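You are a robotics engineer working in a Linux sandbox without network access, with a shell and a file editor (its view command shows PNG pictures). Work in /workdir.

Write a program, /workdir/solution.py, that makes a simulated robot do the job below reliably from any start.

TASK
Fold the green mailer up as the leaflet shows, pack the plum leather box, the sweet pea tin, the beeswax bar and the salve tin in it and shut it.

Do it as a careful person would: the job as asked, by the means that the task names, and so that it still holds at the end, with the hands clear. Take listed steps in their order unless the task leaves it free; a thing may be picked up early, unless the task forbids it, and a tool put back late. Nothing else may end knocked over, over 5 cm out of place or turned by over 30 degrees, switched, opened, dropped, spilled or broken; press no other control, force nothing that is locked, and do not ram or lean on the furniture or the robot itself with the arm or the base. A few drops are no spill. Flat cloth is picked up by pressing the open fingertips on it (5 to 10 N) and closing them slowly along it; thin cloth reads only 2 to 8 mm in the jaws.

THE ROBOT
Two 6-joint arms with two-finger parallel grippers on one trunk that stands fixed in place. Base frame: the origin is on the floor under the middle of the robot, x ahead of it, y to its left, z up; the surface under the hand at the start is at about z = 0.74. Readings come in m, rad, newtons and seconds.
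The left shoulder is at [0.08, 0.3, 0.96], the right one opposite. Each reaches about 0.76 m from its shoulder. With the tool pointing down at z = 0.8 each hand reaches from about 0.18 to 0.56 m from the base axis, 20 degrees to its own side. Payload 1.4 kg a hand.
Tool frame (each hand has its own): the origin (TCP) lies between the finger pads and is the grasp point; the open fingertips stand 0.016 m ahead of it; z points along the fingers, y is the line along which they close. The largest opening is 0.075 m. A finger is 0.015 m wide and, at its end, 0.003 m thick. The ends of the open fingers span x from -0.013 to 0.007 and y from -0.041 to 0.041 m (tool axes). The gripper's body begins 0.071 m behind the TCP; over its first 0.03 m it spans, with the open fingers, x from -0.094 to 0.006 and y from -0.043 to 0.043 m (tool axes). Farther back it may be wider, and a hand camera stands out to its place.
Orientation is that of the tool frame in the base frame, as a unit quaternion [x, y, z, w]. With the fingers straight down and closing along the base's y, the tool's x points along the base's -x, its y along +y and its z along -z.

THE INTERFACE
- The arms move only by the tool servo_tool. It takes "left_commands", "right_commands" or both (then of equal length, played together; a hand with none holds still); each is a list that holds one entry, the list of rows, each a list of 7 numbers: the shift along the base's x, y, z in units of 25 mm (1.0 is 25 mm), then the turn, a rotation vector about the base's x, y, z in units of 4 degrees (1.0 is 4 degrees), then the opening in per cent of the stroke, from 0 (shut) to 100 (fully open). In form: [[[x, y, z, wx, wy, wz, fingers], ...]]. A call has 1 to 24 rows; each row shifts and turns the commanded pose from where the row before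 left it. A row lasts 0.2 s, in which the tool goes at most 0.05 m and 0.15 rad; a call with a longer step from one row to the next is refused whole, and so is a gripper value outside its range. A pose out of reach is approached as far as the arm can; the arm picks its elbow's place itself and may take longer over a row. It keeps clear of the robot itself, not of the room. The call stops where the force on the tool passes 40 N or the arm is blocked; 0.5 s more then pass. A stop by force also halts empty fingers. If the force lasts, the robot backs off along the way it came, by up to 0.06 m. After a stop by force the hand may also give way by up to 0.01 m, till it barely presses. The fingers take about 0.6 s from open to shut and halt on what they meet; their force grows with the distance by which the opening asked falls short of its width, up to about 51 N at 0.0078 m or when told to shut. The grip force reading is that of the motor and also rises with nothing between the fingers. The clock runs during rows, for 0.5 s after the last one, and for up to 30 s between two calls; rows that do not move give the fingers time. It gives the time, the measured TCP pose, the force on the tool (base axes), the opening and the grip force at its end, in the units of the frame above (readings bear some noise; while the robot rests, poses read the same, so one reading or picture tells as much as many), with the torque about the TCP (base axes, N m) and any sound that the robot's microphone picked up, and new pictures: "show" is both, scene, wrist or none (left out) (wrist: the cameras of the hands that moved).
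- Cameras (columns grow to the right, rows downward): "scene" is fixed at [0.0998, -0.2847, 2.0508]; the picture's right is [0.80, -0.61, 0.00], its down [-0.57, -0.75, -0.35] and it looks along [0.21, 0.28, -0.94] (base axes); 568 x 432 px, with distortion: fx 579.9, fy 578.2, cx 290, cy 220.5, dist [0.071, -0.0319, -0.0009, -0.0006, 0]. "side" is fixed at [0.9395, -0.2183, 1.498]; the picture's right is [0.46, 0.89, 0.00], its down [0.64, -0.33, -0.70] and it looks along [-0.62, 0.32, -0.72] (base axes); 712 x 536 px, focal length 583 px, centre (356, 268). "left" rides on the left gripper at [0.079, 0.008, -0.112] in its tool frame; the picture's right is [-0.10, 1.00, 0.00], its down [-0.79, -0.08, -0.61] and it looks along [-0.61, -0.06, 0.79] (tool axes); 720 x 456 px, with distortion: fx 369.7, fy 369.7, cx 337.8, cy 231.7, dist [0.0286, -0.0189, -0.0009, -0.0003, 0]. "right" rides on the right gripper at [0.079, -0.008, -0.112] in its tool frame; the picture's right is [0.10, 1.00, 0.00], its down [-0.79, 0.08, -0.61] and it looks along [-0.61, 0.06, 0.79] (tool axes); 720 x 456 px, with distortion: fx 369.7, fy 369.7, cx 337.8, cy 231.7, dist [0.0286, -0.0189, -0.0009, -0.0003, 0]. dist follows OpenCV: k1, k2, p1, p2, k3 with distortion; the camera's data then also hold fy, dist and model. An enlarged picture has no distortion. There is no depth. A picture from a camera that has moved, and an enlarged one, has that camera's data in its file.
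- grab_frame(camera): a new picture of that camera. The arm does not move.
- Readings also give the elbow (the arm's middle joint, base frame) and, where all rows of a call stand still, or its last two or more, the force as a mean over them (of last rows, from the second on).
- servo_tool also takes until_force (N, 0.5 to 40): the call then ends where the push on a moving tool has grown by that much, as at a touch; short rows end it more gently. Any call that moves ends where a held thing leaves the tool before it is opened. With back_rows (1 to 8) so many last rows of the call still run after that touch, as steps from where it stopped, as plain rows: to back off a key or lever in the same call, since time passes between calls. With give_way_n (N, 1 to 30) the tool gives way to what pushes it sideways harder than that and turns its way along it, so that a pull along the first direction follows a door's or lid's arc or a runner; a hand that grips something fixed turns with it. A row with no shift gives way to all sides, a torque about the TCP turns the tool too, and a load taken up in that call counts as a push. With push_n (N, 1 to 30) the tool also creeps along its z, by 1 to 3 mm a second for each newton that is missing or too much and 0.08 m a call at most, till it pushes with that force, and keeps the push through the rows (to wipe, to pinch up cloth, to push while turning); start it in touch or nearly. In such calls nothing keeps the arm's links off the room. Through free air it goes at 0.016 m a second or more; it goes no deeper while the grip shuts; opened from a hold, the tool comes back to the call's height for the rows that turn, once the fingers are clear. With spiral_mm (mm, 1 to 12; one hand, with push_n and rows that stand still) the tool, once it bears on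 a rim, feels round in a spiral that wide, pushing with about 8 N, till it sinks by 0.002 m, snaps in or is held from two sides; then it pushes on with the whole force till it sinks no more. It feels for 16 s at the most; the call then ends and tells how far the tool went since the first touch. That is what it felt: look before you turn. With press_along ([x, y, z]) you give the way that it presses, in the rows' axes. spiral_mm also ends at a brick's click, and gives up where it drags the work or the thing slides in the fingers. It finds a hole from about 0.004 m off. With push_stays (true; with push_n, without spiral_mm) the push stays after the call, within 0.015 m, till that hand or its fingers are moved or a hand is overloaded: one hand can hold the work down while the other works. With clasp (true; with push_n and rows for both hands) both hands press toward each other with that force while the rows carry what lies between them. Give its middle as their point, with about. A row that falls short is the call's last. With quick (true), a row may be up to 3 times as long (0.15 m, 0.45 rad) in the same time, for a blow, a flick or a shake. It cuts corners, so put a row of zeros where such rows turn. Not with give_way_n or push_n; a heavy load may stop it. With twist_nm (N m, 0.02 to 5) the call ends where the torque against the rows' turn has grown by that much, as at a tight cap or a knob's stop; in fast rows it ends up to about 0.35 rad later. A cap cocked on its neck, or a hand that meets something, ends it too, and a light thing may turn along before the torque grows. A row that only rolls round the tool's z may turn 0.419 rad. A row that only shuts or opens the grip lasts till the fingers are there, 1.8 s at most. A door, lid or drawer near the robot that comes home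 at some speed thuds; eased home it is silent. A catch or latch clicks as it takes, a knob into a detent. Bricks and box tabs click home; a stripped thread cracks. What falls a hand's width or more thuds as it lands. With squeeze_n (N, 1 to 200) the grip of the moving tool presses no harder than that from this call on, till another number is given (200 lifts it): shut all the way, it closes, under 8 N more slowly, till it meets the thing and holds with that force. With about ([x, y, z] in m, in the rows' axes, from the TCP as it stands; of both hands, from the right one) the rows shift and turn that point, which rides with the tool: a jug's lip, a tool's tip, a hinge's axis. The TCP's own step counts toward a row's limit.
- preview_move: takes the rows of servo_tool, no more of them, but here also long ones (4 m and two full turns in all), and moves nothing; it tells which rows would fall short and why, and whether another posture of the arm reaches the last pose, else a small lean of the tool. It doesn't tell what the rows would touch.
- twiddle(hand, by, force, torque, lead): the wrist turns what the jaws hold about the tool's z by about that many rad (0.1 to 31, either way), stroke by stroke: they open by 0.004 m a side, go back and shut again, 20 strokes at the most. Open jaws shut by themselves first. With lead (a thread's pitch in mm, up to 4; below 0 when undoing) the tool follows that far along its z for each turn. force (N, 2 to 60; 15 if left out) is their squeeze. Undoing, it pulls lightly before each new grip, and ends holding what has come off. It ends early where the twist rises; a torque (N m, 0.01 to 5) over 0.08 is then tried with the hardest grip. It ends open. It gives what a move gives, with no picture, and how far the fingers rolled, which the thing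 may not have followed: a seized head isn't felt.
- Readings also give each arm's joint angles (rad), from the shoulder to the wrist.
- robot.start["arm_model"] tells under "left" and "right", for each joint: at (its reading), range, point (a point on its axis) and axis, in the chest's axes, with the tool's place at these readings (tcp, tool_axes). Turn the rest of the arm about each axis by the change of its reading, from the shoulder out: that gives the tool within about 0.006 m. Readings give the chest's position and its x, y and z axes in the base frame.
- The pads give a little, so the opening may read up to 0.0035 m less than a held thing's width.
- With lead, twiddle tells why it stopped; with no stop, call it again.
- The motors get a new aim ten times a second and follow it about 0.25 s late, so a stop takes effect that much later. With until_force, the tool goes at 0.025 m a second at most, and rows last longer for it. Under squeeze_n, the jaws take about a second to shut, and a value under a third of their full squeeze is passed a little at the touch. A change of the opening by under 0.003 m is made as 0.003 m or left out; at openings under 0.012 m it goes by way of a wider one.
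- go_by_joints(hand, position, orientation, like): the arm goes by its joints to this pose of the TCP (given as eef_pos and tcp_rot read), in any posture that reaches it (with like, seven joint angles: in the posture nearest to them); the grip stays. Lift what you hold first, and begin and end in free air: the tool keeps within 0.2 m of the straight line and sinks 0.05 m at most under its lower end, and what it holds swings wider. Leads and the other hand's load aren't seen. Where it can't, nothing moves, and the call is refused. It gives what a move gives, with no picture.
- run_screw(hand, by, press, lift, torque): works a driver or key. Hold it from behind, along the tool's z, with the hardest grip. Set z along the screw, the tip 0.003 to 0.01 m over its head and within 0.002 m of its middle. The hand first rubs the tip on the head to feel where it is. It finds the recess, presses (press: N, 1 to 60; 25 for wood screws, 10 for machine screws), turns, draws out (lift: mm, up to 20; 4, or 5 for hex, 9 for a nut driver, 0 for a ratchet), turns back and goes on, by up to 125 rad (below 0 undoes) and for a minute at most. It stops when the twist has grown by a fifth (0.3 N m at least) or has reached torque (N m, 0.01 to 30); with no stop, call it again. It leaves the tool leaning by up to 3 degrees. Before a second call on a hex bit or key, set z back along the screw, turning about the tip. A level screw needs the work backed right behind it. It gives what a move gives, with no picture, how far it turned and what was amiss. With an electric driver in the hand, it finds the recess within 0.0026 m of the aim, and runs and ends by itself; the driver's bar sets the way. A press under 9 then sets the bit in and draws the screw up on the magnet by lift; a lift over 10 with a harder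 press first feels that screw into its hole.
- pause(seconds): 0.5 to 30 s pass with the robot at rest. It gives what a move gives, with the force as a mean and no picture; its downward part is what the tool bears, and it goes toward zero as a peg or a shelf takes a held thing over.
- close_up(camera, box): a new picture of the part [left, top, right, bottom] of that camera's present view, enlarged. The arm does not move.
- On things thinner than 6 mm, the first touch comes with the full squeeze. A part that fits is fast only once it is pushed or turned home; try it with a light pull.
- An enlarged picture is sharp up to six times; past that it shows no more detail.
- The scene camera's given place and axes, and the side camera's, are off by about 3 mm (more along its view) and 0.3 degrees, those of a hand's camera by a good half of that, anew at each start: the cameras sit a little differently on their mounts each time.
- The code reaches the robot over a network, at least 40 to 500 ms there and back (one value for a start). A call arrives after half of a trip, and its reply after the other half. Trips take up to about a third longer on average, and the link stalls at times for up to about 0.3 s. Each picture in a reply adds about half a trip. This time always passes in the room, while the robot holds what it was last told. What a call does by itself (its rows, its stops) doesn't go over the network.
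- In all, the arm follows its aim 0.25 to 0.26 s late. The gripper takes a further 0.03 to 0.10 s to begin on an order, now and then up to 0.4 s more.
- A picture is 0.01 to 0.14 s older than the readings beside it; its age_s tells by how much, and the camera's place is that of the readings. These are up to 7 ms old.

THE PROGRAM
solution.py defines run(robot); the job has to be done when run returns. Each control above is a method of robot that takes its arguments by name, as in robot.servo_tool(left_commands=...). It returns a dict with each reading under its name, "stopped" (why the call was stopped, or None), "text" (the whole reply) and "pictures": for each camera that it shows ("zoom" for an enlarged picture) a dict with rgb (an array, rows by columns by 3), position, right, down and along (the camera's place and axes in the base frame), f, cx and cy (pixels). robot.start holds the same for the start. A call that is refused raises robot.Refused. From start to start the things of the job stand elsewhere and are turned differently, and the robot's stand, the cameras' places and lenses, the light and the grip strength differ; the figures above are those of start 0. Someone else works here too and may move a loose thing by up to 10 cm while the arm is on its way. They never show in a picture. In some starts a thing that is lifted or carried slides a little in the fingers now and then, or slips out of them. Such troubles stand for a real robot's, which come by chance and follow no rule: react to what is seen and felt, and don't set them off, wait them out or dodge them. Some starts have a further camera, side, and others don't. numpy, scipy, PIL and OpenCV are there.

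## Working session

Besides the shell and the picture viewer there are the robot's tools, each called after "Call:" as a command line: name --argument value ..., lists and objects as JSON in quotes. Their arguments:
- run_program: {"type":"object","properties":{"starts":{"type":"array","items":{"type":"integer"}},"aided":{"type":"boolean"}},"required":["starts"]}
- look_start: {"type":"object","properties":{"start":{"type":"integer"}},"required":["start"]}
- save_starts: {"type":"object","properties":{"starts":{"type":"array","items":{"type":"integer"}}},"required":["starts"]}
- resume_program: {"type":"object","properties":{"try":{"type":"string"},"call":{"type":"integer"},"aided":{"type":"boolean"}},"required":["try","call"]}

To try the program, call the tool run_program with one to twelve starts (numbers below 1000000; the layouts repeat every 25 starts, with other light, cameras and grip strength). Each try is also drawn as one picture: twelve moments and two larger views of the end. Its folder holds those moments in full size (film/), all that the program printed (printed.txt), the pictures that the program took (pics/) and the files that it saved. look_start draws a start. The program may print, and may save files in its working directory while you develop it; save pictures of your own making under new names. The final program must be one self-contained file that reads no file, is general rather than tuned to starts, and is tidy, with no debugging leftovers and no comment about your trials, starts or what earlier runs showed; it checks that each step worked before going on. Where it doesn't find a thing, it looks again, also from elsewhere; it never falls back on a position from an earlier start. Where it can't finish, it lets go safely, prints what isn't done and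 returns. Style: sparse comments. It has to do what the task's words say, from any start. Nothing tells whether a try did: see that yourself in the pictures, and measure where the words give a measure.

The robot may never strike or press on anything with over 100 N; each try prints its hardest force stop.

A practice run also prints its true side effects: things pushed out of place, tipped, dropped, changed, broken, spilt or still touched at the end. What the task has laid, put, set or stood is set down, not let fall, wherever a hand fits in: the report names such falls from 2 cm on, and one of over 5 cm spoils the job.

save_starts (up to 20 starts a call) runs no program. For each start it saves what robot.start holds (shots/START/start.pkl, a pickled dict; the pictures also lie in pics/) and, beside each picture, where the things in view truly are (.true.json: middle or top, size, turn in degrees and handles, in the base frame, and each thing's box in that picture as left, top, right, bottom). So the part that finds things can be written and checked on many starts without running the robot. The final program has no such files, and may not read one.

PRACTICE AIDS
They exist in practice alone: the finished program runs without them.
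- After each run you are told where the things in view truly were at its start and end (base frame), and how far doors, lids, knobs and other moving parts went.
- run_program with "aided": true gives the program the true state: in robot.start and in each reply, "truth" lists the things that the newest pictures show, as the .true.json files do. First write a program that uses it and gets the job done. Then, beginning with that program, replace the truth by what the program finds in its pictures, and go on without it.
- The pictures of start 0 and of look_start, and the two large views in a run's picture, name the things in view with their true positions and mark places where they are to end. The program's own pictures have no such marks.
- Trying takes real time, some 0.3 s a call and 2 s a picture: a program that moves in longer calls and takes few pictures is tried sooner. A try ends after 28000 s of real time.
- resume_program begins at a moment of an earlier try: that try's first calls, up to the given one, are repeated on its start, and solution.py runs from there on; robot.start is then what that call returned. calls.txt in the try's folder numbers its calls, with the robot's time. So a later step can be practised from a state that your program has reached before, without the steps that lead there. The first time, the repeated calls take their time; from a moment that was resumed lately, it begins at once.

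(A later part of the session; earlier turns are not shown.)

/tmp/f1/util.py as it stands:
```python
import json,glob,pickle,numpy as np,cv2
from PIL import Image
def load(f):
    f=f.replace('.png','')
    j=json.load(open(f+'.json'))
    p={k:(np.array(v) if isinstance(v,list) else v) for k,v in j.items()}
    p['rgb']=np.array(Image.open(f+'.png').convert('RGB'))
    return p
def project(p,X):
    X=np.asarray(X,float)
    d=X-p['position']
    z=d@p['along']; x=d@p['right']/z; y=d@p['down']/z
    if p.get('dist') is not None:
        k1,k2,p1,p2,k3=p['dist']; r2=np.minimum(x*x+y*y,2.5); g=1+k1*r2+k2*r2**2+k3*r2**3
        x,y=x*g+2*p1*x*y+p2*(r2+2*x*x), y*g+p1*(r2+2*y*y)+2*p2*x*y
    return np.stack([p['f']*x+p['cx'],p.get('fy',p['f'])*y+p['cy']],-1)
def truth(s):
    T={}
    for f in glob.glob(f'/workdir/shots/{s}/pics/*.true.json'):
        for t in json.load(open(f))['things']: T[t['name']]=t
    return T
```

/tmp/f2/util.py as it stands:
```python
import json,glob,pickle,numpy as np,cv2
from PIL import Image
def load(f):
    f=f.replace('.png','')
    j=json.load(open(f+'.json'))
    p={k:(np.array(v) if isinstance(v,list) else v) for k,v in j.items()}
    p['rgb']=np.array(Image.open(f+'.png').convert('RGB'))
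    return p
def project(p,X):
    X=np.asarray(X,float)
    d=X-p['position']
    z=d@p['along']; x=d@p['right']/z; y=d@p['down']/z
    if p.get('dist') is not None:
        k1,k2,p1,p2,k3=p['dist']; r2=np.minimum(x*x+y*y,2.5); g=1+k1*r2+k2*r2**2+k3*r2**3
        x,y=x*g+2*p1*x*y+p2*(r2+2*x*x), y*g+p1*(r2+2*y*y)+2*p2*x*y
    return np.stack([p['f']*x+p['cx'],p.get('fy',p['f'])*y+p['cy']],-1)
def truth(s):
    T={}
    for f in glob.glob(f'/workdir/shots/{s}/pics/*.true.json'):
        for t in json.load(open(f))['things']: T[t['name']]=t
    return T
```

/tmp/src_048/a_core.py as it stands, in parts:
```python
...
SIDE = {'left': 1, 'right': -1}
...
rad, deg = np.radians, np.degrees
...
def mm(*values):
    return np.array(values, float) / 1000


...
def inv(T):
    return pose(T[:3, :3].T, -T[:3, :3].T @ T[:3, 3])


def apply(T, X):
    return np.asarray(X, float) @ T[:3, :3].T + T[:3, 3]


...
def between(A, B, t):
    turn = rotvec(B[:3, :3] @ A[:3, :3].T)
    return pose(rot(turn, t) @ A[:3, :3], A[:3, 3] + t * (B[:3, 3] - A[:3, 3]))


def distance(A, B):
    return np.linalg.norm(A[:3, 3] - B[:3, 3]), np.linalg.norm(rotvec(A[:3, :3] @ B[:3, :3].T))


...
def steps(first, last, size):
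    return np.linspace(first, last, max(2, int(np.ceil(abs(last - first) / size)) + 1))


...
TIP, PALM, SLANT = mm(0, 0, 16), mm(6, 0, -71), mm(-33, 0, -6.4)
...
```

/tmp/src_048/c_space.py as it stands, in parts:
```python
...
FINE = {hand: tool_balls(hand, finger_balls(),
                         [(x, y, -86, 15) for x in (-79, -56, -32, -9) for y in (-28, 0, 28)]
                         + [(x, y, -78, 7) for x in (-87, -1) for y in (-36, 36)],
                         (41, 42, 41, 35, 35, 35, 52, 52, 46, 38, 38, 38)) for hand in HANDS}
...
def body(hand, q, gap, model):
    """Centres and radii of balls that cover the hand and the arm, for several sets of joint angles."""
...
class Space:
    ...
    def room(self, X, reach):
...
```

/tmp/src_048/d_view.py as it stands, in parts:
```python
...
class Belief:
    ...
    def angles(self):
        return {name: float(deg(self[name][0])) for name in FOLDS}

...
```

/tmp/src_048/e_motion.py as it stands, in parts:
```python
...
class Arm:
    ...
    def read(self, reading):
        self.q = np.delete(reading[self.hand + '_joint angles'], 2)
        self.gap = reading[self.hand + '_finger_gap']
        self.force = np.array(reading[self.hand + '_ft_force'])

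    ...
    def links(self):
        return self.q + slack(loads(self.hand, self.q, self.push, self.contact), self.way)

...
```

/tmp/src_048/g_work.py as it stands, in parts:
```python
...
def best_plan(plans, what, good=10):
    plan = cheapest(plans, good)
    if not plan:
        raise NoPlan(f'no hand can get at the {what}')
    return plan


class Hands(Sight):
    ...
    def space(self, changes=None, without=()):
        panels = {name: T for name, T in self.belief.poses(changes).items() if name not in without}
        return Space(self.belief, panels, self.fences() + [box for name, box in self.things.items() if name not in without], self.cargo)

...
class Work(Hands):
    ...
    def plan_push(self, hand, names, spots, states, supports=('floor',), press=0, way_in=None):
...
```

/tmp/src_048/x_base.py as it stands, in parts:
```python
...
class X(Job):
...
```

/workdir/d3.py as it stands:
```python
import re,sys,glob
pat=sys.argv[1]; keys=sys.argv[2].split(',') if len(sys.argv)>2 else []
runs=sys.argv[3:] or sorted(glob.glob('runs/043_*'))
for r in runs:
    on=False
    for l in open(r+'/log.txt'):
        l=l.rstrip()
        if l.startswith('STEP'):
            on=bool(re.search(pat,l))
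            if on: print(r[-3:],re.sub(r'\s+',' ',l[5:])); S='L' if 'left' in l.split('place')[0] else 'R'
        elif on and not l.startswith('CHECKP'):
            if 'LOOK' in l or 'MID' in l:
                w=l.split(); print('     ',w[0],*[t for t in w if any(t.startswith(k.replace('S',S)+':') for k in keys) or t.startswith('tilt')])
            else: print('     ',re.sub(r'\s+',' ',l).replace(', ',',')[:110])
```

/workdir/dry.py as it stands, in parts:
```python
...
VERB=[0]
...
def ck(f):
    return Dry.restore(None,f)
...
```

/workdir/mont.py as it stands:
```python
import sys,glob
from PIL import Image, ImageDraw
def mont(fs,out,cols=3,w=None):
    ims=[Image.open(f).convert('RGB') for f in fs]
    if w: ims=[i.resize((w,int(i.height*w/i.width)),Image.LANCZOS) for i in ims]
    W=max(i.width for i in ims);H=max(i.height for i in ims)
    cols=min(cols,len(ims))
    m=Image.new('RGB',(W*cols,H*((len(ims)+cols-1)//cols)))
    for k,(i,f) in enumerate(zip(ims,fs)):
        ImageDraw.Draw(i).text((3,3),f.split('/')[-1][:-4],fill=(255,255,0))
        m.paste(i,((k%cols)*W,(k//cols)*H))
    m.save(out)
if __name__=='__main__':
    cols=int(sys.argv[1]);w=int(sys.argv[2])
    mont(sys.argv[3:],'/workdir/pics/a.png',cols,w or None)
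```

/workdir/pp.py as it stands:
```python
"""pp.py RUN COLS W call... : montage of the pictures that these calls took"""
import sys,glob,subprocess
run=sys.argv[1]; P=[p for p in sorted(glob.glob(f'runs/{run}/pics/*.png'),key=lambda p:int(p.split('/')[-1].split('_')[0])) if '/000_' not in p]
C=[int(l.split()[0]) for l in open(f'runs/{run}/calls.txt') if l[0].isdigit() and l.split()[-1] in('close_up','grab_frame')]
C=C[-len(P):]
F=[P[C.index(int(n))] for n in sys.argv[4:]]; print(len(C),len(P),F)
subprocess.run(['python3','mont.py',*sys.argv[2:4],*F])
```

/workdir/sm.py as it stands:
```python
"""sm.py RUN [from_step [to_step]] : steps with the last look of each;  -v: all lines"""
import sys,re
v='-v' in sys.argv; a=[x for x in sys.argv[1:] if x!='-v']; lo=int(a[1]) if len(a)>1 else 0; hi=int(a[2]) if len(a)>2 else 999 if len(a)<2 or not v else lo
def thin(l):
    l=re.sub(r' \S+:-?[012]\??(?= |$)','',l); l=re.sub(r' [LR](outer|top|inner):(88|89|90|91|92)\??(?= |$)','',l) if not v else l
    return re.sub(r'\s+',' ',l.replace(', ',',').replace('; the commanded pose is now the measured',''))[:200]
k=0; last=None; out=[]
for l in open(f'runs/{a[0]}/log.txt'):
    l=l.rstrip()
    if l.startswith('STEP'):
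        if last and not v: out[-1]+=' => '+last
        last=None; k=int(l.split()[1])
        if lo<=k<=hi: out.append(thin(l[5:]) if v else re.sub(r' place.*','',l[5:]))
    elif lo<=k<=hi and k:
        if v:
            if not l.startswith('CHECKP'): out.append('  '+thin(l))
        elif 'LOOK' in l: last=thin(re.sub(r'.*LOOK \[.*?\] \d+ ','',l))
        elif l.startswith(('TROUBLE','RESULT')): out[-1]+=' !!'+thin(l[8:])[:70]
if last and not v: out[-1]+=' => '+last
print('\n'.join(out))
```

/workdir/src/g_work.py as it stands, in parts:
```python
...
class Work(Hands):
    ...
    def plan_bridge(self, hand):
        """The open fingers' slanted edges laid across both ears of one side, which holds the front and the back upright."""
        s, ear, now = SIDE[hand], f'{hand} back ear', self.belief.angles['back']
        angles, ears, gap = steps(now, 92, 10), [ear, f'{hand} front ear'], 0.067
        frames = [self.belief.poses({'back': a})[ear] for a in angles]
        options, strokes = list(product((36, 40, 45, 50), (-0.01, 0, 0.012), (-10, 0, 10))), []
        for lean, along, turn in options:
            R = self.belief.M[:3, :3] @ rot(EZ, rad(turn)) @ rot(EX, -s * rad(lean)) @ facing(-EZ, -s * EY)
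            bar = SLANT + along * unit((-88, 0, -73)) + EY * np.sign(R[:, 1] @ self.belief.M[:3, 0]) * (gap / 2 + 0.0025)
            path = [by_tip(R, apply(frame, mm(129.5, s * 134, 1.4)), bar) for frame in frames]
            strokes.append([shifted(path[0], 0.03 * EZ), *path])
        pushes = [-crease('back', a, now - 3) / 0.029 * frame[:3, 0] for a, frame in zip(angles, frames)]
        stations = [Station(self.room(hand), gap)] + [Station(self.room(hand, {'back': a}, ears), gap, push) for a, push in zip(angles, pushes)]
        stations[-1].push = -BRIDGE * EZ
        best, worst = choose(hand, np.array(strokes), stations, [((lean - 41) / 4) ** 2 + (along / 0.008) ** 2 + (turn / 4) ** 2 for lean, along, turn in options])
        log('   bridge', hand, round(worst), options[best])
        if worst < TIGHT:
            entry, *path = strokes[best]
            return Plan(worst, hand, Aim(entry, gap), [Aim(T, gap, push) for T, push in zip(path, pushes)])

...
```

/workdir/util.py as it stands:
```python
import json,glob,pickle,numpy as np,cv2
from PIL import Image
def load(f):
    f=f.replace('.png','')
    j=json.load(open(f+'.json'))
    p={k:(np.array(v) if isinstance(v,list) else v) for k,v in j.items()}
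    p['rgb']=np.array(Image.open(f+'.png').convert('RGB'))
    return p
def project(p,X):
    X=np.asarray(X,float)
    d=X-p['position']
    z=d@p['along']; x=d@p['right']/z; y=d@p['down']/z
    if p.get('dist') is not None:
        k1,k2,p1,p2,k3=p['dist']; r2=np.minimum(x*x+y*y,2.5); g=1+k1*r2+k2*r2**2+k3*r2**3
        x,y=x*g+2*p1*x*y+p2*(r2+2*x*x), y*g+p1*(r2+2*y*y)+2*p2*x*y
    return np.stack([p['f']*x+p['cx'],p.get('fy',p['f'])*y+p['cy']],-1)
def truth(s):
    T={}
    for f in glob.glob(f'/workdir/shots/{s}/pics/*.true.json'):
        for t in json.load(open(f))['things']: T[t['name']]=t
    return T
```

```bash
cd /workdir; F='s/ ?[LR](be|fe|inner|outer|top):[-0-9?()]+//g'; python3 sm.py 048_start104 23 28 -v | sed -E "$F" | cut -c1-170; cat src/i_pack.py
```

```text
23 pack item 1 of 4 1 place [0.408 0. 0.319] right side
  356 678s r [37,-105,13] e[3,-1,2] F[-5,-1,4] g9
  357 679s r [37,-104,12] e[2,0,1] F[-4,-1,2] g33
  358 682s r [35,-104,88] e[0,0,1] F[0,0,-3] g33
   carry right plum leather box 677 (0,-8) 15 654 21 5
   carry left beeswax bar 6 (0,0) 25 0 4 2
  359 687s l [-128,302,63] e[-1,0,2] F[2,-1,0] g54 r [-101,-298,174] e[-1,2,0] F[0,1,-3] g41
   spot beeswax bar left 0.76 [-4,2,0,0]
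  362 689s l [-123,310,30] e[-1,0,-1] F[0,-1,2] g54
  364 691s l [-115,319,6] e[-1,0,0] F[0,-2,2] g54
  366 695s l [-117,319,5] e[-2,1,-1] F[-1,-2,3] g30
  368 697s l [-115,319,57] e[-1,0,1] F[-2,0,-3] g30
  369 702s l [-11,64,104] e[-1,1,-2] F[-4,4,-1] g30
   LOOK [88,80] 370 702s dM [-2.5,-7.0] 0.4 back:89 front:89
  371 705s l [-4,67,35] e[-3,1,-3] F[0,-1,2] g30
  372 706s l [0,68,36] e[0,2,-2] F[-1,0,-3] g30
  373 708s l [0,67,38] e[1,1,0] F[0,0,-3] g30
  374 710s l [0,71,9] e[-3,4,-3] F[0,-2,4] g30
  375 713s l [-9,64,111] e[1,1,4] F[2,-1,-1] g37
24 pack item 2 of 4 1 place [ 0.407 -0.002 0.595] None None
   carry right plum leather box 693 (0,-8) 15 654 37 5
   carry right salve tin 3 (270,0) 45 0 0 0
  376 720s l [-97,302,175] e[-2,-1,1] F[4,-1,0] g40 r [-64,-376,50] e[0,1,-1] F[-1,1,2] g72
   spot salve tin right 0.6 [1,5,0,24]
  378 722s r [-64,-399,27] e[-1,0,-1] F[1,0,3] g72
  379 724s r [-65,-418,7] e[-1,0,-1] F[0,1,2] g72
  380 727s r [-65,-418,7] e[-1,0,-1] F[0,1,4] g47
  381 729s r [-64,-418,57] e[0,1,-1] F[-1,0,-3] g47
  382 736s r [11,5,100] e[-3,-2,-6] F[-3,-4,0] g47
   LOOK [99,91] 383 736s dM [-2.6,-4.6] -0.5 back:89 front:89
  384 739s r [26,5,33] e[-2,-2,-4] F[0,0,2] g47
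  385 740s r [30,8,37] e[0,1,-1] F[-1,0,-2] g47
  386 742s r [33,7,10] e[-2,0,-1] F[-4,-3,5] g47
  387 746s r [15,7,107] e[1,0,1] F[1,-2,-2] g55
25 pack item 3 of 4 1 place [ 0.408 -0.003 0.53 ] None None
   carry right plum leather box 685 (0,-8) 15 649 35 5
   carry left sweet pea tin 1 (90,0) 20 0 0 0
  388 752s l [132,237,61] e[1,-2,-1] F[-6,2,0] g75 r [-102,-296,174] e[-1,0,0] F[0,1,-2] g40
   spot sweet pea tin left 0.54 [-3,7,0,-1]
  390 754s l [133,242,30] e[-3,0,-2] F[-2,-1,2] g75
  391 755s l [136,242,31] e[-1,0,-1] F[7,-3,-2] g75
  392 757s l [144,245,5] e[-1,0,-1] F[-5,0,1] g75
  393 760s l [149,244,6] e[4,-1,0] F[-5,0,1] g60
  394 762s l [146,245,57] e[1,-1,1] F[0,-1,-2] g60
  395 769s l [-41,25,148] e[-7,18,44] F[-4,4,-3] g60
  396 772s l [-37,11,100] e[-3,4,-3] F[-1,0,2] g60
   LOOK [183,155] 397 772s dM [-0.9,-5.5] -0.4 back:89 front:89
  398 775s l [-31,9,32] e[-4,2,-3] F[0,0,1] g60
  399 776s l [-24,4,38] e[2,-3,3] F[0,0,-3] g60
  400 777s l [-25,5,36] e[1,-2,1] F[3,-4,-1] g60
  401 779s l [-26,10,8] e[-2,3,0] F[-2,-1,3] g60
  402 783s l [-33,7,106] e[1,0,3] F[0,1,-1] g68
26 pack item 4 of 4 1 place [ 0.406 -0.003 0.359] None None
   carry right plum leather box 678 (0,-8) 15 650 27 5
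   carry right plum leather box 6 (0,0) 0 5 0 1
  403 788s l [-95,303,176] e[-1,0,2] F[2,-2,1] g40 r [-192,-344,65] e[1,1,1] F[3,0,-1] g69
   spot plum leather box right 0.31 [2,6,0,-1]
   spot plum leather box scene 0.07 [29,103,0,-2]
   spot plum leather box side 0.57 [2,6,0,0]
  408 792s r [-193,-343,32] e[0,0,0] F[0,0,2] g69
  410 794s r [-194,-343,3] e[-1,0,-1] F[1,0,2] g69
  412 797s r [-194,-344,3] e[-1,0,-1] F[0,0,3] g44
  413 799s r [-194,-343,54] e[-1,0,0] F[0,-1,-3] g44
  414 802s r [-8,-271,97] e[0,0,-2] F[-5,-2,-1] g44
  415 805s r [-10,-271,26] e[-2,1,-5] F[-1,0,1] g44
  416 806s r [-10,-271,27] e[-2,1,-3] F[0,0,-3] g44
  417 807s r [-8,-272,31] e[-1,0,1] F[0,0,-2] g44
  418 809s r [-9,-272,2] e[-1,0,-2] F[0,1,4] g44
  419 813s r [-7,-272,99] e[1,0,0] F[0,0,-3] g53
27 pack item 4 of 4 2 place [ 0.406 -0.003 0.359] None None
   carry right plum leather box 7 (0,0) 25 0 4 2
  420 815s r [-19,-290,59] e[0,1,-2] F[5,-1,-1] g69
   spot plum leather box right 0.56 [-1,6,0,-1]
  422 817s r [-15,-278,30] e[-1,0,-2] F[-1,-1,2] g69
  423 819s r [-8,-267,5] e[0,1,-1] F[0,0,2] g69
  424 822s r [-8,-267,4] e[-1,1,-3] F[1,-1,4] g41
  425 824s r [-9,-267,54] e[-2,1,-2] F[-2,-1,-4] g41
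  426 831s r [-16,-56,111] e[-6,1,3] F[-4,-5,-2] g41
  427 832s r [-10,-55,105] e[-1,1,-3] F[-4,-3,-1] g41
   LOOK [100,89] 428 832s dM [-1.0,-4.4] -0.4 back:89 front:89
  429 836s r [-4,-61,34] e[-3,-1,-6] F[0,2,2] g41
  430 837s r [-3,-62,36] e[-2,-1,-4] F[0,1,-2] g41
  431 838s r [0,-60,40] e[1,0,0] F[-1,0,-3] g41
  432 840s r [1,-62,10] e[-2,-1,-3] F[-1,1,3] g41
  433 843s r [-9,-56,108] e[1,0,0] F[1,-1,-2] g53 ['heard: crack']
28 check the contents 1 place [ 0.406 -0.004 0.449] None None
  434 848s r [-100,-294,173] e[-2,1,-1] F[4,1,1] g40
   LOOK [585,470] 438 848s dM [-1.5,-5.9] -0.4 back:89 front:89
   spot plum leather box scene 0.6 [1,8,4,0]
   spot beeswax bar scene 0.21 [-3,3,3,-12]
   spot beeswax bar side 0.0 [-2,2,3,0]
   spot beeswax bar left 0.0 [-2,2,3,0]
   spot beeswax bar right 0.0 [-2,2,3,0]
   spot salve tin scene 0.58 [3,9,0,24]
   spot sweet pea tin scene 0.44 [1,6,0,1]
   spot sweet pea tin side 0.21 [-4,7,0,21]
   spot sweet pea tin left 0.32 [-7,4,0,87]
   spot sweet pea tin right 0.42 [-8,-2,0,-86]
   spot beeswax bar scene 0.32 [2,6,-3,6]
   spot beeswax bar side -0.61 [-236,366,-3,-63]
   spot beeswax bar scene -0.12 [163,-463,-3,-1]
   spot beeswax bar side 0.08 [152,-494,-3,-84]
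   spot beeswax bar scene 0.32 [7,9,-3,0]
   spot beeswax bar side -0.1 [-110,466,-3,10]
   spot beeswax bar scene 0.33 [3,6,-3,6]
   spot beeswax bar side 0.1 [306,-538,-3,86]
   spot beeswax bar scene 0.33 [2,6,-3,6]
   spot beeswax bar side 0.0 [42,-62,-3,0]
   spot sweet pea tin scene 0.43 [2,7,-3,0]
   spot sweet pea tin side 0.04 [-17,151,-3,7]
   spot sweet pea tin scene 0.14 [212,-406,-3,70]
   spot sweet pea tin side 0.15 [-4,5,-3,11]
   spot sweet pea tin scene 0.13 [-45,128,-3,46]
   spot sweet pea tin side 0.18 [13,8,-3,21]
   spot sweet pea tin scene 0.52 [2,7,-3,0]
   spot sweet pea tin side 0.16 [373,-63,-3,35]
   spot sweet pea tin scene 0.47 [2,7,-3,0]
   spot sweet pea tin side 0.24 [2,3,-3,0]


LATTICE = np.array(list(product(steps(-1, 1, 0.7), (-1, 0, 1), (-1, 1))))
LEANS = np.arange(0, 56, 5)
GRASPS = np.array([by_tip(rot(EY, -a) @ DOWN, mm(0, 0, -5 + 7 * np.cos(a) + 6 * np.sin(a)), mm(0, 0, 9)) for a in rad(LEANS)])
CARRY = 14
SURE, LIKELY = 0.57, 0.47
BOX_PLACE = pose(p=(0.41, 0, TABLE_Z))
BUILT = {'floor': BOX_PLACE, **{name: 90 for name in FOLDS if 'lid' not in PANELS[name].chain}}
# What the blank sweeps when it is dragged, and where the fingers pry at it: middle x, half length, half width.
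SWEPT, PRYING = ((0, 68, 250), (-100, 34, 167), (85, 18, 167)), ((0, 40, 270), (-96, 22, 195))


class Packer(Lid):
    """Finding the items, picking them up and setting them down."""

    def tiles(self):
        parts = [((x, y, TABLE_Z), (0.15, 0.2)) for x, y in product((0.32, 0.58), (0.32, -0.32))] + [((0.43, 0, TABLE_Z), (0.24, 0.13))]
        return [view for part in parts for view in self.zooms(*part)]

    def vantages(self):
        """Sets of views of the table, with the free hands in one place after another."""
        yield self.tiles()
        for x, y, turn in ((0.31, 0.3, 63), (0.42, 0.2, 0), (0.3, 0.42, 20), (0.4, 0.16, 100)):
            with suppress(Failure):
                self.arrange({hand: Aim(pose(rot(EZ, -s * rad(turn)) @ DOWN, (x, s * y, 0.96)), SPAN) for hand, s in SIDE.items() if not self.grips(hand)})
            yield [self.grab(hand) for hand in HANDS] + self.tiles()

    def seek(self, views=()):
        """Search the table for the items whose places are not known."""
        best = {name: [(0, None)] for name in ITEMS if name not in self.things}
        for views in chain([views], self.vantages()):
            for name in [name for name in best if name not in self.things and views]:
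                around = pose(p=(0.45, 0, TABLE_Z + ITEMS[name].half[2]))
                score, T = max((self.sighting(name, view, around, (0.3, 0.53)) for view in views), key=itemgetter(0))
                found = [(score, T)]
                if 0.3 < score < SURE + 0.05:
                    found += [self.sighting(name, view, T, 0.02) for view in self.zooms(T[:3, 3], 0.06)]
                log('   seek', name, [(round(float(score), 2), self.item_error(name, T)) for score, T in found])
                best[name] = [max(best[name] + found, key=itemgetter(0))]
                if best[name][0][0] > SURE:
                    self.record(name, best[name][0][1])
            if len(self.things) == len(ITEMS):
                return
        for name, ((score, T),) in best.items():
            if score > LIKELY:
                self.record(name, T)

    def crowding(self, points, goal):
        """How far these points lie from the blank's way to the goal, and from where the fingers will pry at it."""
        places = [(between(self.belief.M, goal, share), SWEPT) for share in steps(0, 1, 0.25)] + [(goal, PRYING)]
        return np.min([box_distance(points, M @ pose(p=mm(x, 0, 0)), mm(*half, 200)) for M, zones in places for x, *half in zones], 0)

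    def plan_carry(self, hand, name, targets, turns, swings=(0,)):
        """The best grasp with which an item gets to one of the targets: pairs of a pose, y along the jaws, and its drawback."""
        item, space = ITEMS[name], self.room(hand, None, [name], True)
        width = max(map(item.width, turns))

        def costs(gap, *poses):
            return sum(space.cost(hand, T.reshape(-1, 4, 4), min(gap, STROKE)).reshape(T.shape[:2]) for T in poses)

        options = list(product(turns, swings))
        picks = np.array([self.things[name][0] @ pose(rot(EZ, rad(turn + swing))) @ GRASPS for turn, swing in options])
        taking = costs(width + 0.022, picks, picks @ pose(p=-0.06 * EZ), pose(p=0.05 * EZ) @ picks) + [[(swing / 5) ** 2] for _, swing in options]
        places = np.array([T @ GRASPS for T, _ in targets])
        above = pose(p=0.095 * EZ - 0.03 * places[..., :3, 2] * (1, 1, 0)) @ places
        setting = costs(width + 0.008, places, above) + [[dislike] for _, dislike in targets]
        total = taking[:, None] + setting + (LEANS / 30) ** 2 + np.abs(self.belief.links(hand, picks)[:, None] - self.belief.links(hand, above)).max(-1)
        i, j, lean = np.unravel_index(total.argmin(), total.shape)
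        log('   carry', hand, name, round(total.min()), options[i], LEANS[lean], round(taking[i, lean]), round(setting[j, lean]), j)
        if total.min() < TIGHT:
            turn, swing = options[i]
            plan = Plan(total.min(), hand, Aim(picks[i, lean] @ pose(p=-0.06 * EZ), min(item.width(turn) + 0.024, STROKE)), [above[j, lean], places[j, lean]])
            plan.pick, plan.grasp = (pose(rot(EZ, rad(turn + a))) @ GRASPS[lean] for a in (swing, 0))
            plan.width, plan.boxed = item.width(turn), False
            return plan

    def plan_pack(self, hand, name):
        item, targets = ITEMS[name], []
        half = np.array([item.width(item.turns[0] + 90), item.width(item.turns[0]), 2 * item.half[2]]) / 2
        for swing, pitch, tilt in product((0, -7, 7), (0, -9, 9), (0, 5, 10) if abs(item.place[1]) > 0.03 else (0,)):
            R = rot(EX, np.sign(item.place[1]) * rad(tilt)) @ rot(EY, rad(pitch)) @ rot(EZ, rad(swing))
            targets.append((self.belief.M @ pose(R, item.place + (CARD + np.abs(R[2]) @ half) * EZ), (swing / 3) ** 2 + (pitch / 3) ** 2 + (tilt / 6) ** 2))
        plan = self.plan_carry(hand, name, targets, item.turns, (0,) if item.round else (0, -8, 8))
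        if plan:
            plan.boxed = True
        return plan

    def plan_fetch(self, hand, name, goal=None):
        """A way to bring an item to a free spot from which it can be packed: beside the box, or clear of the blank's way to a goal."""
        item, s = ITEMS[name], SIDE[hand]
        spots = np.array([(x, self.home[1] + s * y, TABLE_Z + item.half[2])
                          for x in steps(max(self.edge + 0.05, 0.28), 0.6, 0.02) for y in steps(0.08, 0.33 - 0.02 * s, 0.02)])
        room = np.min([box_distance(spots, *box) for box in self.space(None, [name]).boxes], 0)
        clear = box_distance(spots, self.belief.M, mm(100, 170, 200)) > 0 if goal is None else self.crowding(spots, goal) > 0.048
        spots = spots[clear & (room > 0.058)]
        if not len(spots):
            return None
        ready = np.concatenate([pose(rot(EZ, rad(turn)), spots) for turn in range(-60, 61, 30)])
        later, gap = self.room(hand, None if goal is None else BUILT, [name], True), min(item.width(item.turns[0]) + 0.022, STROKE)
        tight = sum(later.cost(hand, ready @ GRASPS[5] @ pose(p=-back * EZ), gap, 0.004) for back in (0, 0.06))
        dislikes = np.minimum(tight, 200 if goal is None else 30) + (np.linalg.norm(ready[:, :2, 3] - (0.4, 0.27 * s), axis=1) / 0.05) ** 2
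        plans = []
        for offsets in ((0,), (90, -90)):
            turns = [turn + offsets[0] for turn in item.turns]
            if item.width(turns[0]) < 0.065 and not (item.round and plans):
                targets = [(ready[k] @ pose(rot(EZ, rad(offset))), dislikes[k]) for k in np.argsort(dislikes)[:24:2] for offset in offsets]
                plans.append(self.plan_carry(hand, name, targets, turns, (0,) if item.round else (0, -9, 9, -18, 18)))
        return cheapest(plans, 0)

    def refind(self, name, hand):
        """Look for an item round its last place, from the hand that hovers there."""
        T, view = self.things[name][0], self.grab(hand)
        self.tries['see the ' + name] += 1
        if not (self.spot(name, chain([view], self.zooms(T[:3, 3], 0.15)), T, 0.13, LIKELY)
                or self.spot(name, [view], T, 0.008, 0.52 - 0.12 * self.tries['see the ' + name])):
            del self.things[name]
            raise Failure(f'the {name} is not where it was')
        shift, turn = distance(T, self.things[name][0])
        if shift > 0.014 or turn > rad(12) and not ITEMS[name].round:
            raise Failure(f'the {name} has moved')

    def carry(self, plan, name):
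        hand, arm, item = plan.hand, self.arms[plan.hand], ITEMS[name]
        self.alone(hand, plan.entry)
        self.refind(name, hand)
        T = self.things[name][0] @ plan.pick
        self.move({hand: [Aim(T @ pose(p=-0.028 * EZ))]}, 0.012)
        self.settle([hand], 0.003)
        self.move({hand: [Aim(T)]}, 0.008)
        self.move({hand: [Aim(T, 0)]}, rest=1, squeeze_n=CARRY)
        if abs(arm.gap + 0.001 - plan.width) > 0.005:
            self.move({hand: [Aim(T, plan.entry.gap, rows=3), Aim(T @ pose(p=-0.06 * EZ))]}, 0.015, squeeze_n=200)
            raise Failure(f'the grip missed the {name}')
        del self.things[name]
        self.dropped.add(name)
        before, (above, place) = self.belief.M, plan.path
        self.move({hand: [Aim(shifted(T, 0.01 * EZ), rows=2), Aim(shifted(T, 0.05 * EZ))]}, 0.015, carrying=True)
        self.cargo[hand] = apply(inv(plan.grasp), LATTICE * item.half)
        try:
            self.arrange({hand: Aim(above, 0)})
            if plan.boxed:
                self.glance(hand)
                above, place = (self.belief.M @ inv(before) @ T for T in plan.path)
                if distance(above, plan.path[0])[0] > 0.012:
                    self.arrange({hand: Aim(above, 0)})
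        except Failure:
            if arm.gap > plan.width - 0.008:
                self.arrange({hand: Aim(shifted(T, 0.05 * EZ), 0)})
                self.set_down(plan, name, shifted(T, 0.05 * EZ), T)
            raise
        self.set_down(plan, name, above, place)

    def set_down(self, plan, name, above, place):
        hand = plan.hand
        self.cargo.clear()
        self.move({hand: [Aim(between(above, place, 0.1), rows=2), Aim(between(above, place, 0.72))]}, 0.012, carrying=True)
        self.settle([hand], 0.0025)
        if self.arms[hand].gap < plan.width - 0.008:
            raise Failure(f'the {name} has slipped out')
        self.move({hand: [Aim(shifted(place, 0.004 * EZ)), Aim(place, push=-1.5 * EZ, rows=2)]}, 0.006)
        self.move({hand: [Aim(place, plan.width + 0.008, rows=3), Aim(place, rows=1), Aim(between(above, place, 0.7), rows=3), Aim(above)]}, 0.018, squeeze_n=200)
        T = place @ inv(plan.grasp)
        self.record(name, pose(rot(EZ, heading(T)), T[:3, 3]))
        self.dropped.discard(name)
```

```bash
cd /workdir; python3 pp.py 048_start106 3 520 176 179 181 182 183 184 2>&1 | tail -1 | cut -c1-200; python3 d3.py "fold the (left|right) back ear" Sbe,Swing,back runs/048_* | grep -A8 -E "^[0-9]{3} " | grep -E "^[0-9]{3} |MID|force" | cut -c1-100 | paste - - - | sed -E 's/\s+/ /g; s/place \[[^]]*\]//' | cut -c1-170
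```

```text
121 121 ['runs/048_start106/pics/206_right.png', 'runs/048_start106/pics/209_zoom.png', 'runs/048_start106/pics/211_zoom.png', 'runs/048_start106/pics/212_zoom.png', 'runs/048_start106/pics/213_left.p
104 9 fold the right back ear 1  left front MID Rbe:156(-2) Rwing:1 back:60(73) force right [ 0.5 1. -0.4] ff [ 1.4 0.6 -0.4]
104 13 fold the left back ear 1  right ears MID Lbe:171(-7) Lwing:1 back:89 force left [ 0.5 -0. -0.3] ff [ 1.4 -0.6 -0.1]
106 7 fold the left back ear 1  right front MID Lbe:155(-7) Lwing:1 back:61(71) force left [ 0.3 -1. -0.7] ff [ 1.4 -0.6 -0.5]
106 11 fold the right back ear 1  left ears MID Rbe:51(-2) back:92 force right [ 1.3 11. -3.3] ff [1.4 0.6 0. ]
106 13 fold the right back ear 2  left ears MID Rbe:160(41) Rwing:-4 back:92 force right [0.8 0.7 0. ] ff [1.4 0.6 0. ]
109 13 fold the right back ear 1  left front MID Rbe:119(-2) Rwing:5(2) back:64(70) force right [ 1.1 2.1 -1.7] ff [ 1.4 0.6 -0.5]
109 14 fold the right back ear 2  left front MID Rbe:162(61) Rwing:5 back:56(63) force right [ 1.4 1.7 -1.9] ff [ 1.3 0.6 -0.6]
109 18 fold the left back ear 1  right ears MID Lbe:167(-4) Lwing:1 back:89 force left [ 0.4 -0.3 -0.5] ff [ 1.4 -0.6 -0. ]
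110 8 fold the right back ear 1  left front MID Rbe:155(-9) back:61(74) force right [ 0.9 2. -1.1] ff [ 1.4 0.6 -0.4]
110 12 fold the left back ear 1  right ears MID Lbe:161(-3) Lwing:1 back:90 force left [ 1.4 -1. -0.7] ff [ 1.4 -0.6 -0. ]
118 7 fold the left back ear 1  right front MID Lbe:153(-7) back:60(70) force left [-0. -0.6 -0.5] ff [ 1.4 -0.6 -0.5]
118 14 fold the right back ear 1  left ears MID Rbe:51(-2) Rwing:1 back:92 force right [ 2.8 11.7 -4.2] ff [1.4 0.6 0. ]
118 15 fold the right back ear 2  left ears MID Rbe:83(38) back:92 force right [ 0.4 10. -1.3] ff [1.4 0.6 0.1]
121 9 fold the right back ear 1  left front MID Rbe:154(-2) Rwing:1 back:59(73) force right [0.8 0.3 0.2] ff [ 1.4 0.6 -0.4]
121 13 fold the left back ear 1  right ears MID Lbe:90(-7) back:92? force left [ 1.2 -11. -2.3] ff [ 1.4 -0.6 0.1]
121 14 fold the left back ear 2  right ears MID Lbe:93(57) back:92? force left [ 2.8 -10.9 -2. ] ff [ 1.4 -0.6 0.1]
121 17 fold the left back ear 3  right front MID Lbe:154(54) back:62(73) force left [ 0.2 -0.1 -0.3] ff [ 1.4 -0.6 -0.4]
125 7 fold the left back ear 1  right front MID Lbe:158(-6) Lwing:1 back:59(69) force left [ 0.5 -1.3 -0.9] ff [ 1.3 -0.6 -0.5]
125 11 fold the right back ear 1  left ears MID Rbe:166(-2) back:89 force right [ 0.1 -0.1 0.7] ff [ 1.4 0.6 -0. ]
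126 9 fold the left back ear 1  right front MID Lbe:160(-2) Lwing:1 back:61(73) force left [-0.2 1. 2.2] ff [ 1.4 -0.6 -0.4]
126 13 fold the right back ear 1  left ears MID Rbe:168(-3) back:87 force right [ 0.2 -0.4 0.1] ff [ 1.4 0.6 -0.1]
133 9 fold the right back ear 1  left front MID Rbe:157(-2) Rwing:1 back:57(68) force right [ 0.2 -0.2 1. ] ff [ 1.3 0.6 -0.5]
133 13 fold the left back ear 1  right ears MID Lbe:48(-4) Lwing:1 back:92? force left [ 1.6 -10.8 -3.1] ff [ 1.4 -0.6 0. ]
133 14 fold the left back ear 2  right ears MID Lbe:51(41) Lwing:-1 back:92 force left [ 1.8 -12.9 -3.7] ff [ 1.4 -0.6 0.1]
133 15 fold the left back ear 3  right ears MID Lbe:154(43) Lwing:-1? back:92 force left [ 1.4 -4.2 -0.8] ff [ 1.4 -0.6 0.1]
```

View /workdir/pics/a.png

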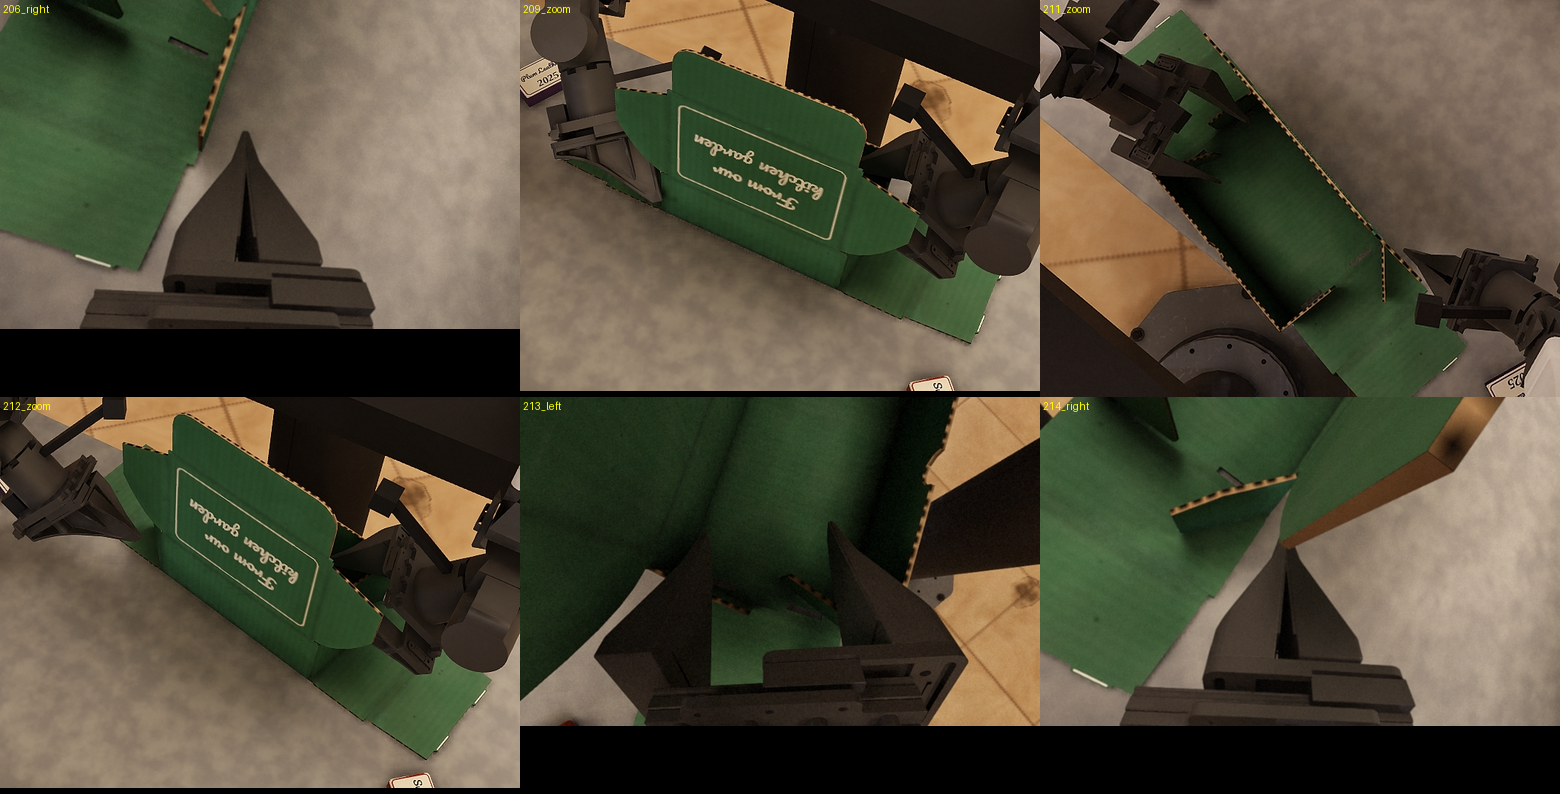

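```bash
cd /workdir; cat dry.py | head -90
```

```text
"""kinematic dry run of the job"""
import sys,glob,pickle,json,time,io,os
os.environ['OMP_NUM_THREADS']=os.environ['OPENBLAS_NUM_THREADS']='1'
from util import load,truth,Image
for _f in sorted(glob.glob('/workdir/src/[a-w]_*.py')): exec(compile(open(_f).read(),_f,'exec'))
exec(compile(open('/workdir/src/x_base.py').read().replace("open('log.txt', 'w')","sys.stdout"),'x_base','exec'))
_d=open('/workdir/dev.py').read(); exec(_d[_d.index('def true_M'):])
VERB=[0]
def log(*a):
    if VERB[0]: print(*a)
class Fake:
    class Refused(Exception): pass
    def __init__(s,st): s.start=pickle.load(open(f'/workdir/shots/{st}/start.pkl','rb'))
class Dry(X):
    noise=0; width=.04; hist=()
    def move(s,paths,step=.025,turn=.11,rest=0,**k):
        P={h:spread(s.arms[h].aim,p,step,turn) for h,p in paths.items()}
        s.t+=.2*(np.ceil(max(l for l,_ in P.values()))+rest+1)+.8
        for h,(l,at) in P.items():
            a=s.arms[h]; was=a.aim.gap; a.aim=at(1); a.path=s.belief.joints(h,a.aim.T); a.push=a.aim.push; a.q=a.wanted=a.path-slack(loads(h,a.path,a.push),a.way); a.sent=joint_frames(h,a.q)[0]
            a.gap=a.aim.gap or (a.gap if was==0 else {SQUEEZE:.06,CARRY:s.width,35:.009,40:.002}.get(k.get('squeeze_n'),0))
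            if k.get('squeeze_n')==6: s.clicks+=2; a.gap=.009
    def look(s,cameras=None,folds=()):
        s.t+=.4
        if s.noise and cameras is None: s.belief.x[s.belief.at['place']]+=s.rng.normal(0,s.noise,3)*(1,1,6)
        for name, T in s.packed.items(): s.things[name] = s.belief.M @ T, ITEMS[name].half
        return [],np.array([50.,50.])
    def carry(s,plan,name): s.width=plan.width; super().carry(plan,name)
    def report(s): pass
    def refind(s,*a): pass
    def watch_for_items(s,*a): pass
    def check_contents(s): s.arrange(PARKED); s.checked=True
    def settle(s,*a,**k): pass
    def checkpoint(s,n): pass
    def let_go(s):
        if s.grip in('front','ears') and not s.belief.locked and not s.handing: put(s,front=43)
        super().let_go()
    handing=False
    def hold(s,*a):
        s.handing=True; super().hold(*a); s.handing=False
    def announce(s,what):
        log('STEP',what,round(s.t),s.belief['place']*(1,1,57.3),f'cpu {time.process_time():.0f}')
        s.hist+=(what,)
        if what==s.until: raise SystemExit
    until=None
    def trouble(s,f):
        s.hist+=('!! '+repr(f),); log(traceback.format_exc()[-600:] if not isinstance(f,Failure) else repr(f))
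def mk(st=None,P=None,seed=0,**ang):
    w=Dry(Fake(16 if st is None else st)); M=true_M(st) if P is None else pose(rot(EZ,rad(P[2])),(P[0],P[1],.74))
    w.belief.set('place',(*M[:2,3],heading(M)),.001); w.rng=np.random.default_rng(seed)
    w.home=M[:3,3]; w.edge=w.outline()[:,0].min()-.015
    if st is not None:
        for n,t in truth(st).items():
            if n in ITEM_NAMES: w.things[n]=pose(rot(EZ,rad(t['yaw'])),t['centre']),np.array(t['size'])/2
    w.move({h:[PARKED[h]] for h in HANDS}); put(w,**ang); return w
def put(w,**ang):
    for k,v in ang.items(): w.belief.set(LONG.get(k,k),rad(v),.01)
def ck(f):
    return Dry.restore(None,f)
def pic(w,views=((180,50),(-90,25),(-35,30)),hands=None,state=None,size=.7,text=''):
    H=hands or [(h,a.aim.T,a.aim.gap) for h,a in w.arms.items()]
    return [draw(w.belief.poses(state),H,w.M[:3,3]+.08*EZ,az=az+deg(heading(w.M)),el=el,size=size,boxes=list(w.things.values()),text=text) for az,el in views]
if __name__=='__main__':
    VERB[0]=int(sys.argv[2]) if len(sys.argv)>2 else 0
    for st in eval(sys.argv[1]):
        w=mk(st); w.noise=float(sys.argv[3]) if len(sys.argv)>3 else 0; c=time.process_time()
        if len(w.things)<4: print(st,'missing',set(ITEMS)-set(w.things)); w.packed={n:pose(p=ITEMS[n].place+.011*EZ) for n in ITEMS if n not in w.things}; w.things.update({n:(pose(p=(2,0,0)),ITEMS[n].half) for n in w.packed})
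        so=sys.stdout
        r=w.work()
        print(st,r,f't={w.t:.0f} cpu={time.process_time()-c:.0f}',[h for k,h in enumerate(w.hist) if h.startswith(('!!','move')) or h in w.hist[:k]],flush=True)
```

```bash
cd /workdir; cat > t1.py <<'E'
exec(open('/workdir/dry.py').read().replace("__name__=='__main__'","0")); VERB[0]=0
for f,hand in (('048_start106/ck_11.pkl','right'),('048_start133/ck_13.pkl','left'),('048_start125/ck_11.pkl','right'),('048_start126/ck_13.pkl','right')):
    w=ck(f); ear=f'{hand} back ear'
    states = [{ear: a} for a in steps(w.belief.angles[ear] - 1, 158, 15)]
    spots = [mm(x, SIDE[hand] * y, 0) for x, y in ((93, 150), (104, 155), (88, 142))]
    plan=best_plan((w.plan_push(hand, (ear,), spot, states) for spot in spots), ear, 50)
    print(f,round(plan.cost),{k:round(v) for k,v in w.belief.angles.items() if k in('back','lid',hand+' wing')})
    sp=w.space(); sp.panels={k:v for k,v in sp.panels.items() if k==hand+' wing'}
    P=[a.T for a in plan.path]; last=None
    for k,(A,B) in enumerate(zip(P,P[1:])):
        rs=[]
        for t in (0,.25,.5,.75):
            T=between(A,B,t); X,r=body(hand,w.belief.links(hand,T[None]),0,FINE); X=apply(w.belief.trunk,X[0]); room=sp.room(X,np.full(len(X),.1))-r; rs.append(int(1000*room.min()))
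        L=inv(w.M)@A
        print('  ',round(states[k][ear]),(apply(L,TIP)*1000).round(),'z',L[:3,2].round(2),'x',L[:3,0].round(2),rs,round(deg(distance(A,B)[1])))
E
python3 t1.py
```

```text
048_start106/ck_11.pkl 0 {'back': 92, 'lid': 1, 'right wing': 0}
   -3 [  74. -150.   28.] z [-0.11  0.7  -0.7 ] x [-0.28  0.65  0.7 ] [13, 13, 13, 13] 1
   11 [  62. -150.   28.] z [-0.09  0.71 -0.7 ] x [-0.29  0.65  0.7 ] [13, 13, 13, 13] 2
   26 [  51. -148.   27.] z [-0.08  0.71 -0.7 ] x [-0.26  0.67  0.7 ] [13, 13, 14, 15] 2
   41 [  41. -143.   27.] z [-0.06  0.69 -0.73] x [-0.26  0.69  0.67] [16, 16, 16, 16] 4
   55 [  32. -135.   27.] z [-0.03  0.69 -0.73] x [-0.32  0.68  0.66] [17, 16, 16, 15] 3
   70 [  25. -125.   27.] z [-0.01  0.71 -0.71] x [-0.35  0.66  0.66] [14, 14, 14, 14] 3
   85 [  21. -114.   27.] z [ 0.04  0.71 -0.7 ] x [-0.38  0.66  0.65] [14, 15, 16, 17] 5
   99 [  20. -103.   27.] z [ 0.1  0.7 -0.7] x [-0.43  0.67  0.6 ] [16, 15, 16, 17] 10
   114 [ 23. -91.  27.] z [ 0.2   0.7  -0.68] x [-0.55  0.66  0.52] [18, 19, 20, 19] 9
   129 [ 28. -79.  27.] z [ 0.31  0.69 -0.65] x [-0.61  0.67  0.42] [18, 16, 15, 14] 7
   143 [ 36. -71.  27.] z [ 0.39  0.69 -0.62] x [-0.65  0.68  0.35] [14, 13, 13, 13] 8
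048_start133/ck_13.pkl 2 {'back': 92, 'lid': 1, 'left wing': 1}
   -5 [ 79. 149.  28.] z [ 0.   -0.64 -0.77] x [-0.44 -0.69  0.57] [9, 8, 8, 9] 4
   10 [ 64. 150.  28.] z [ 0.01 -0.66 -0.75] x [-0.38 -0.69  0.61] [9, 11, 12, 14] 1
   25 [ 53. 148.  27.] z [ 0.01 -0.67 -0.74] x [-0.37 -0.69  0.62] [17, 18, 18, 19] 3
   40 [ 42. 144.  27.] z [ 0.04 -0.68 -0.73] x [-0.4  -0.68  0.61] [20, 19, 18, 18] 5
   54 [ 33. 136.  27.] z [ 0.07 -0.71 -0.7 ] x [-0.46 -0.65  0.61] [17, 17, 17, 16] 7
   69 [ 25. 126.  27.] z [ 0.11 -0.73 -0.67] x [-0.55 -0.61  0.57] [15, 16, 16, 17] 8
   84 [ 21. 115.  27.] z [ 0.17 -0.74 -0.65] x [-0.64 -0.58  0.49] [17, 18, 19, 20] 6
   99 [ 20. 102.  27.] z [ 0.22 -0.72 -0.65] x [-0.69 -0.59  0.42] [22, 22, 22, 22] 7
   114 [23. 90. 27.] z [ 0.29 -0.73 -0.62] x [-0.74 -0.58  0.34] [22, 22, 21, 20] 4
   128 [29. 79. 27.] z [ 0.34 -0.74 -0.58] x [-0.76 -0.58  0.3 ] [18, 18, 17, 16] 6
   143 [35. 71. 27.] z [ 0.41 -0.73 -0.55] x [-0.77 -0.6   0.22] [16, 15, 14, 13] 7
048_start125/ck_11.pkl 1 {'back': 89, 'lid': 1, 'right wing': 0}
   -3 [  76. -150.   28.] z [-0.07  0.73 -0.69] x [-0.03  0.68  0.73] [10, 11, 11, 12] 8
   12 [  63. -150.   28.] z [-0.02  0.69 -0.72] x [-0.16  0.71  0.68] [15, 16, 16, 16] 4
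   27 [  52. -148.   28.] z [-0.03  0.69 -0.72] x [-0.09  0.72  0.69] [16, 16, 16, 16] 0
   41 [  42. -143.   28.] z [-0.03  0.69 -0.72] x [-0.09  0.72  0.69] [16, 16, 16, 16] 1
   56 [  33. -135.   29.] z [-0.01  0.69 -0.72] x [-0.1   0.72  0.69] [16, 17, 18, 19] 5
   70 [  26. -125.   29.] z [ 0.04  0.67 -0.74] x [-0.15  0.74  0.66] [20, 21, 21, 22] 5
   85 [  22. -114.   29.] z [ 0.1   0.66 -0.75] x [-0.21  0.75  0.63] [22, 22, 21, 20] 7
   100 [  22. -103.   29.] z [ 0.18  0.61 -0.78] x [-0.29  0.79  0.55] [21, 22, 23, 20] 6
   114 [ 24. -91.  29.] z [ 0.26  0.56 -0.79] x [-0.32  0.82  0.48] [17, 13, 10, 11] 11
   129 [ 29. -80.  29.] z [ 0.39  0.44 -0.81] x [-0.35  0.88  0.31] [16, 16, 16, 16] 4
   143 [ 37. -71.  28.] z [ 0.43  0.39 -0.82] x [-0.33  0.91  0.25] [16, 16, 16, 15] 6
048_start126/ck_13.pkl 0 {'back': 87, 'lid': 1, 'right wing': 1}
   -5 [  81. -149.   27.] z [-0.02  0.71 -0.7 ] x [-0.21  0.68  0.7 ] [13, 13, 14, 15] 3
   10 [  65. -150.   28.] z [-0.04  0.69 -0.72] x [-0.19  0.71  0.68] [16, 16, 16, 16] 4
   25 [  54. -148.   29.] z [-0.05  0.69 -0.72] x [-0.12  0.71  0.69] [16, 16, 16, 16] 0
   40 [  43. -143.   29.] z [-0.05  0.69 -0.72] x [-0.12  0.71  0.69] [17, 16, 16, 15] 4
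   55 [  34. -136.   30.] z [-0.01  0.71 -0.7 ] x [-0.18  0.69  0.7 ] [15, 15, 15, 15] 4
   69 [  28. -126.   30.] z [ 0.03  0.72 -0.7 ] x [-0.24  0.68  0.69] [15, 15, 15, 15] 4
   84 [  23. -114.   30.] z [ 0.07  0.72 -0.69] x [-0.3   0.67  0.68] [15, 16, 17, 18] 6
   99 [  22. -103.   30.] z [ 0.1   0.71 -0.7 ] x [-0.38  0.68  0.63] [19, 20, 20, 20] 8
   114 [ 25. -91.  30.] z [ 0.16  0.71 -0.69] x [-0.48  0.67  0.57] [21, 21, 21, 20] 9
   128 [ 30. -79.  30.] z [ 0.24  0.72 -0.65] x [-0.58  0.64  0.49] [19, 16, 14, 13] 9
   143 [ 38. -71.  29.] z [ 0.34  0.68 -0.65] x [-0.65  0.67  0.36] [12, 12, 12, 12] 5
```

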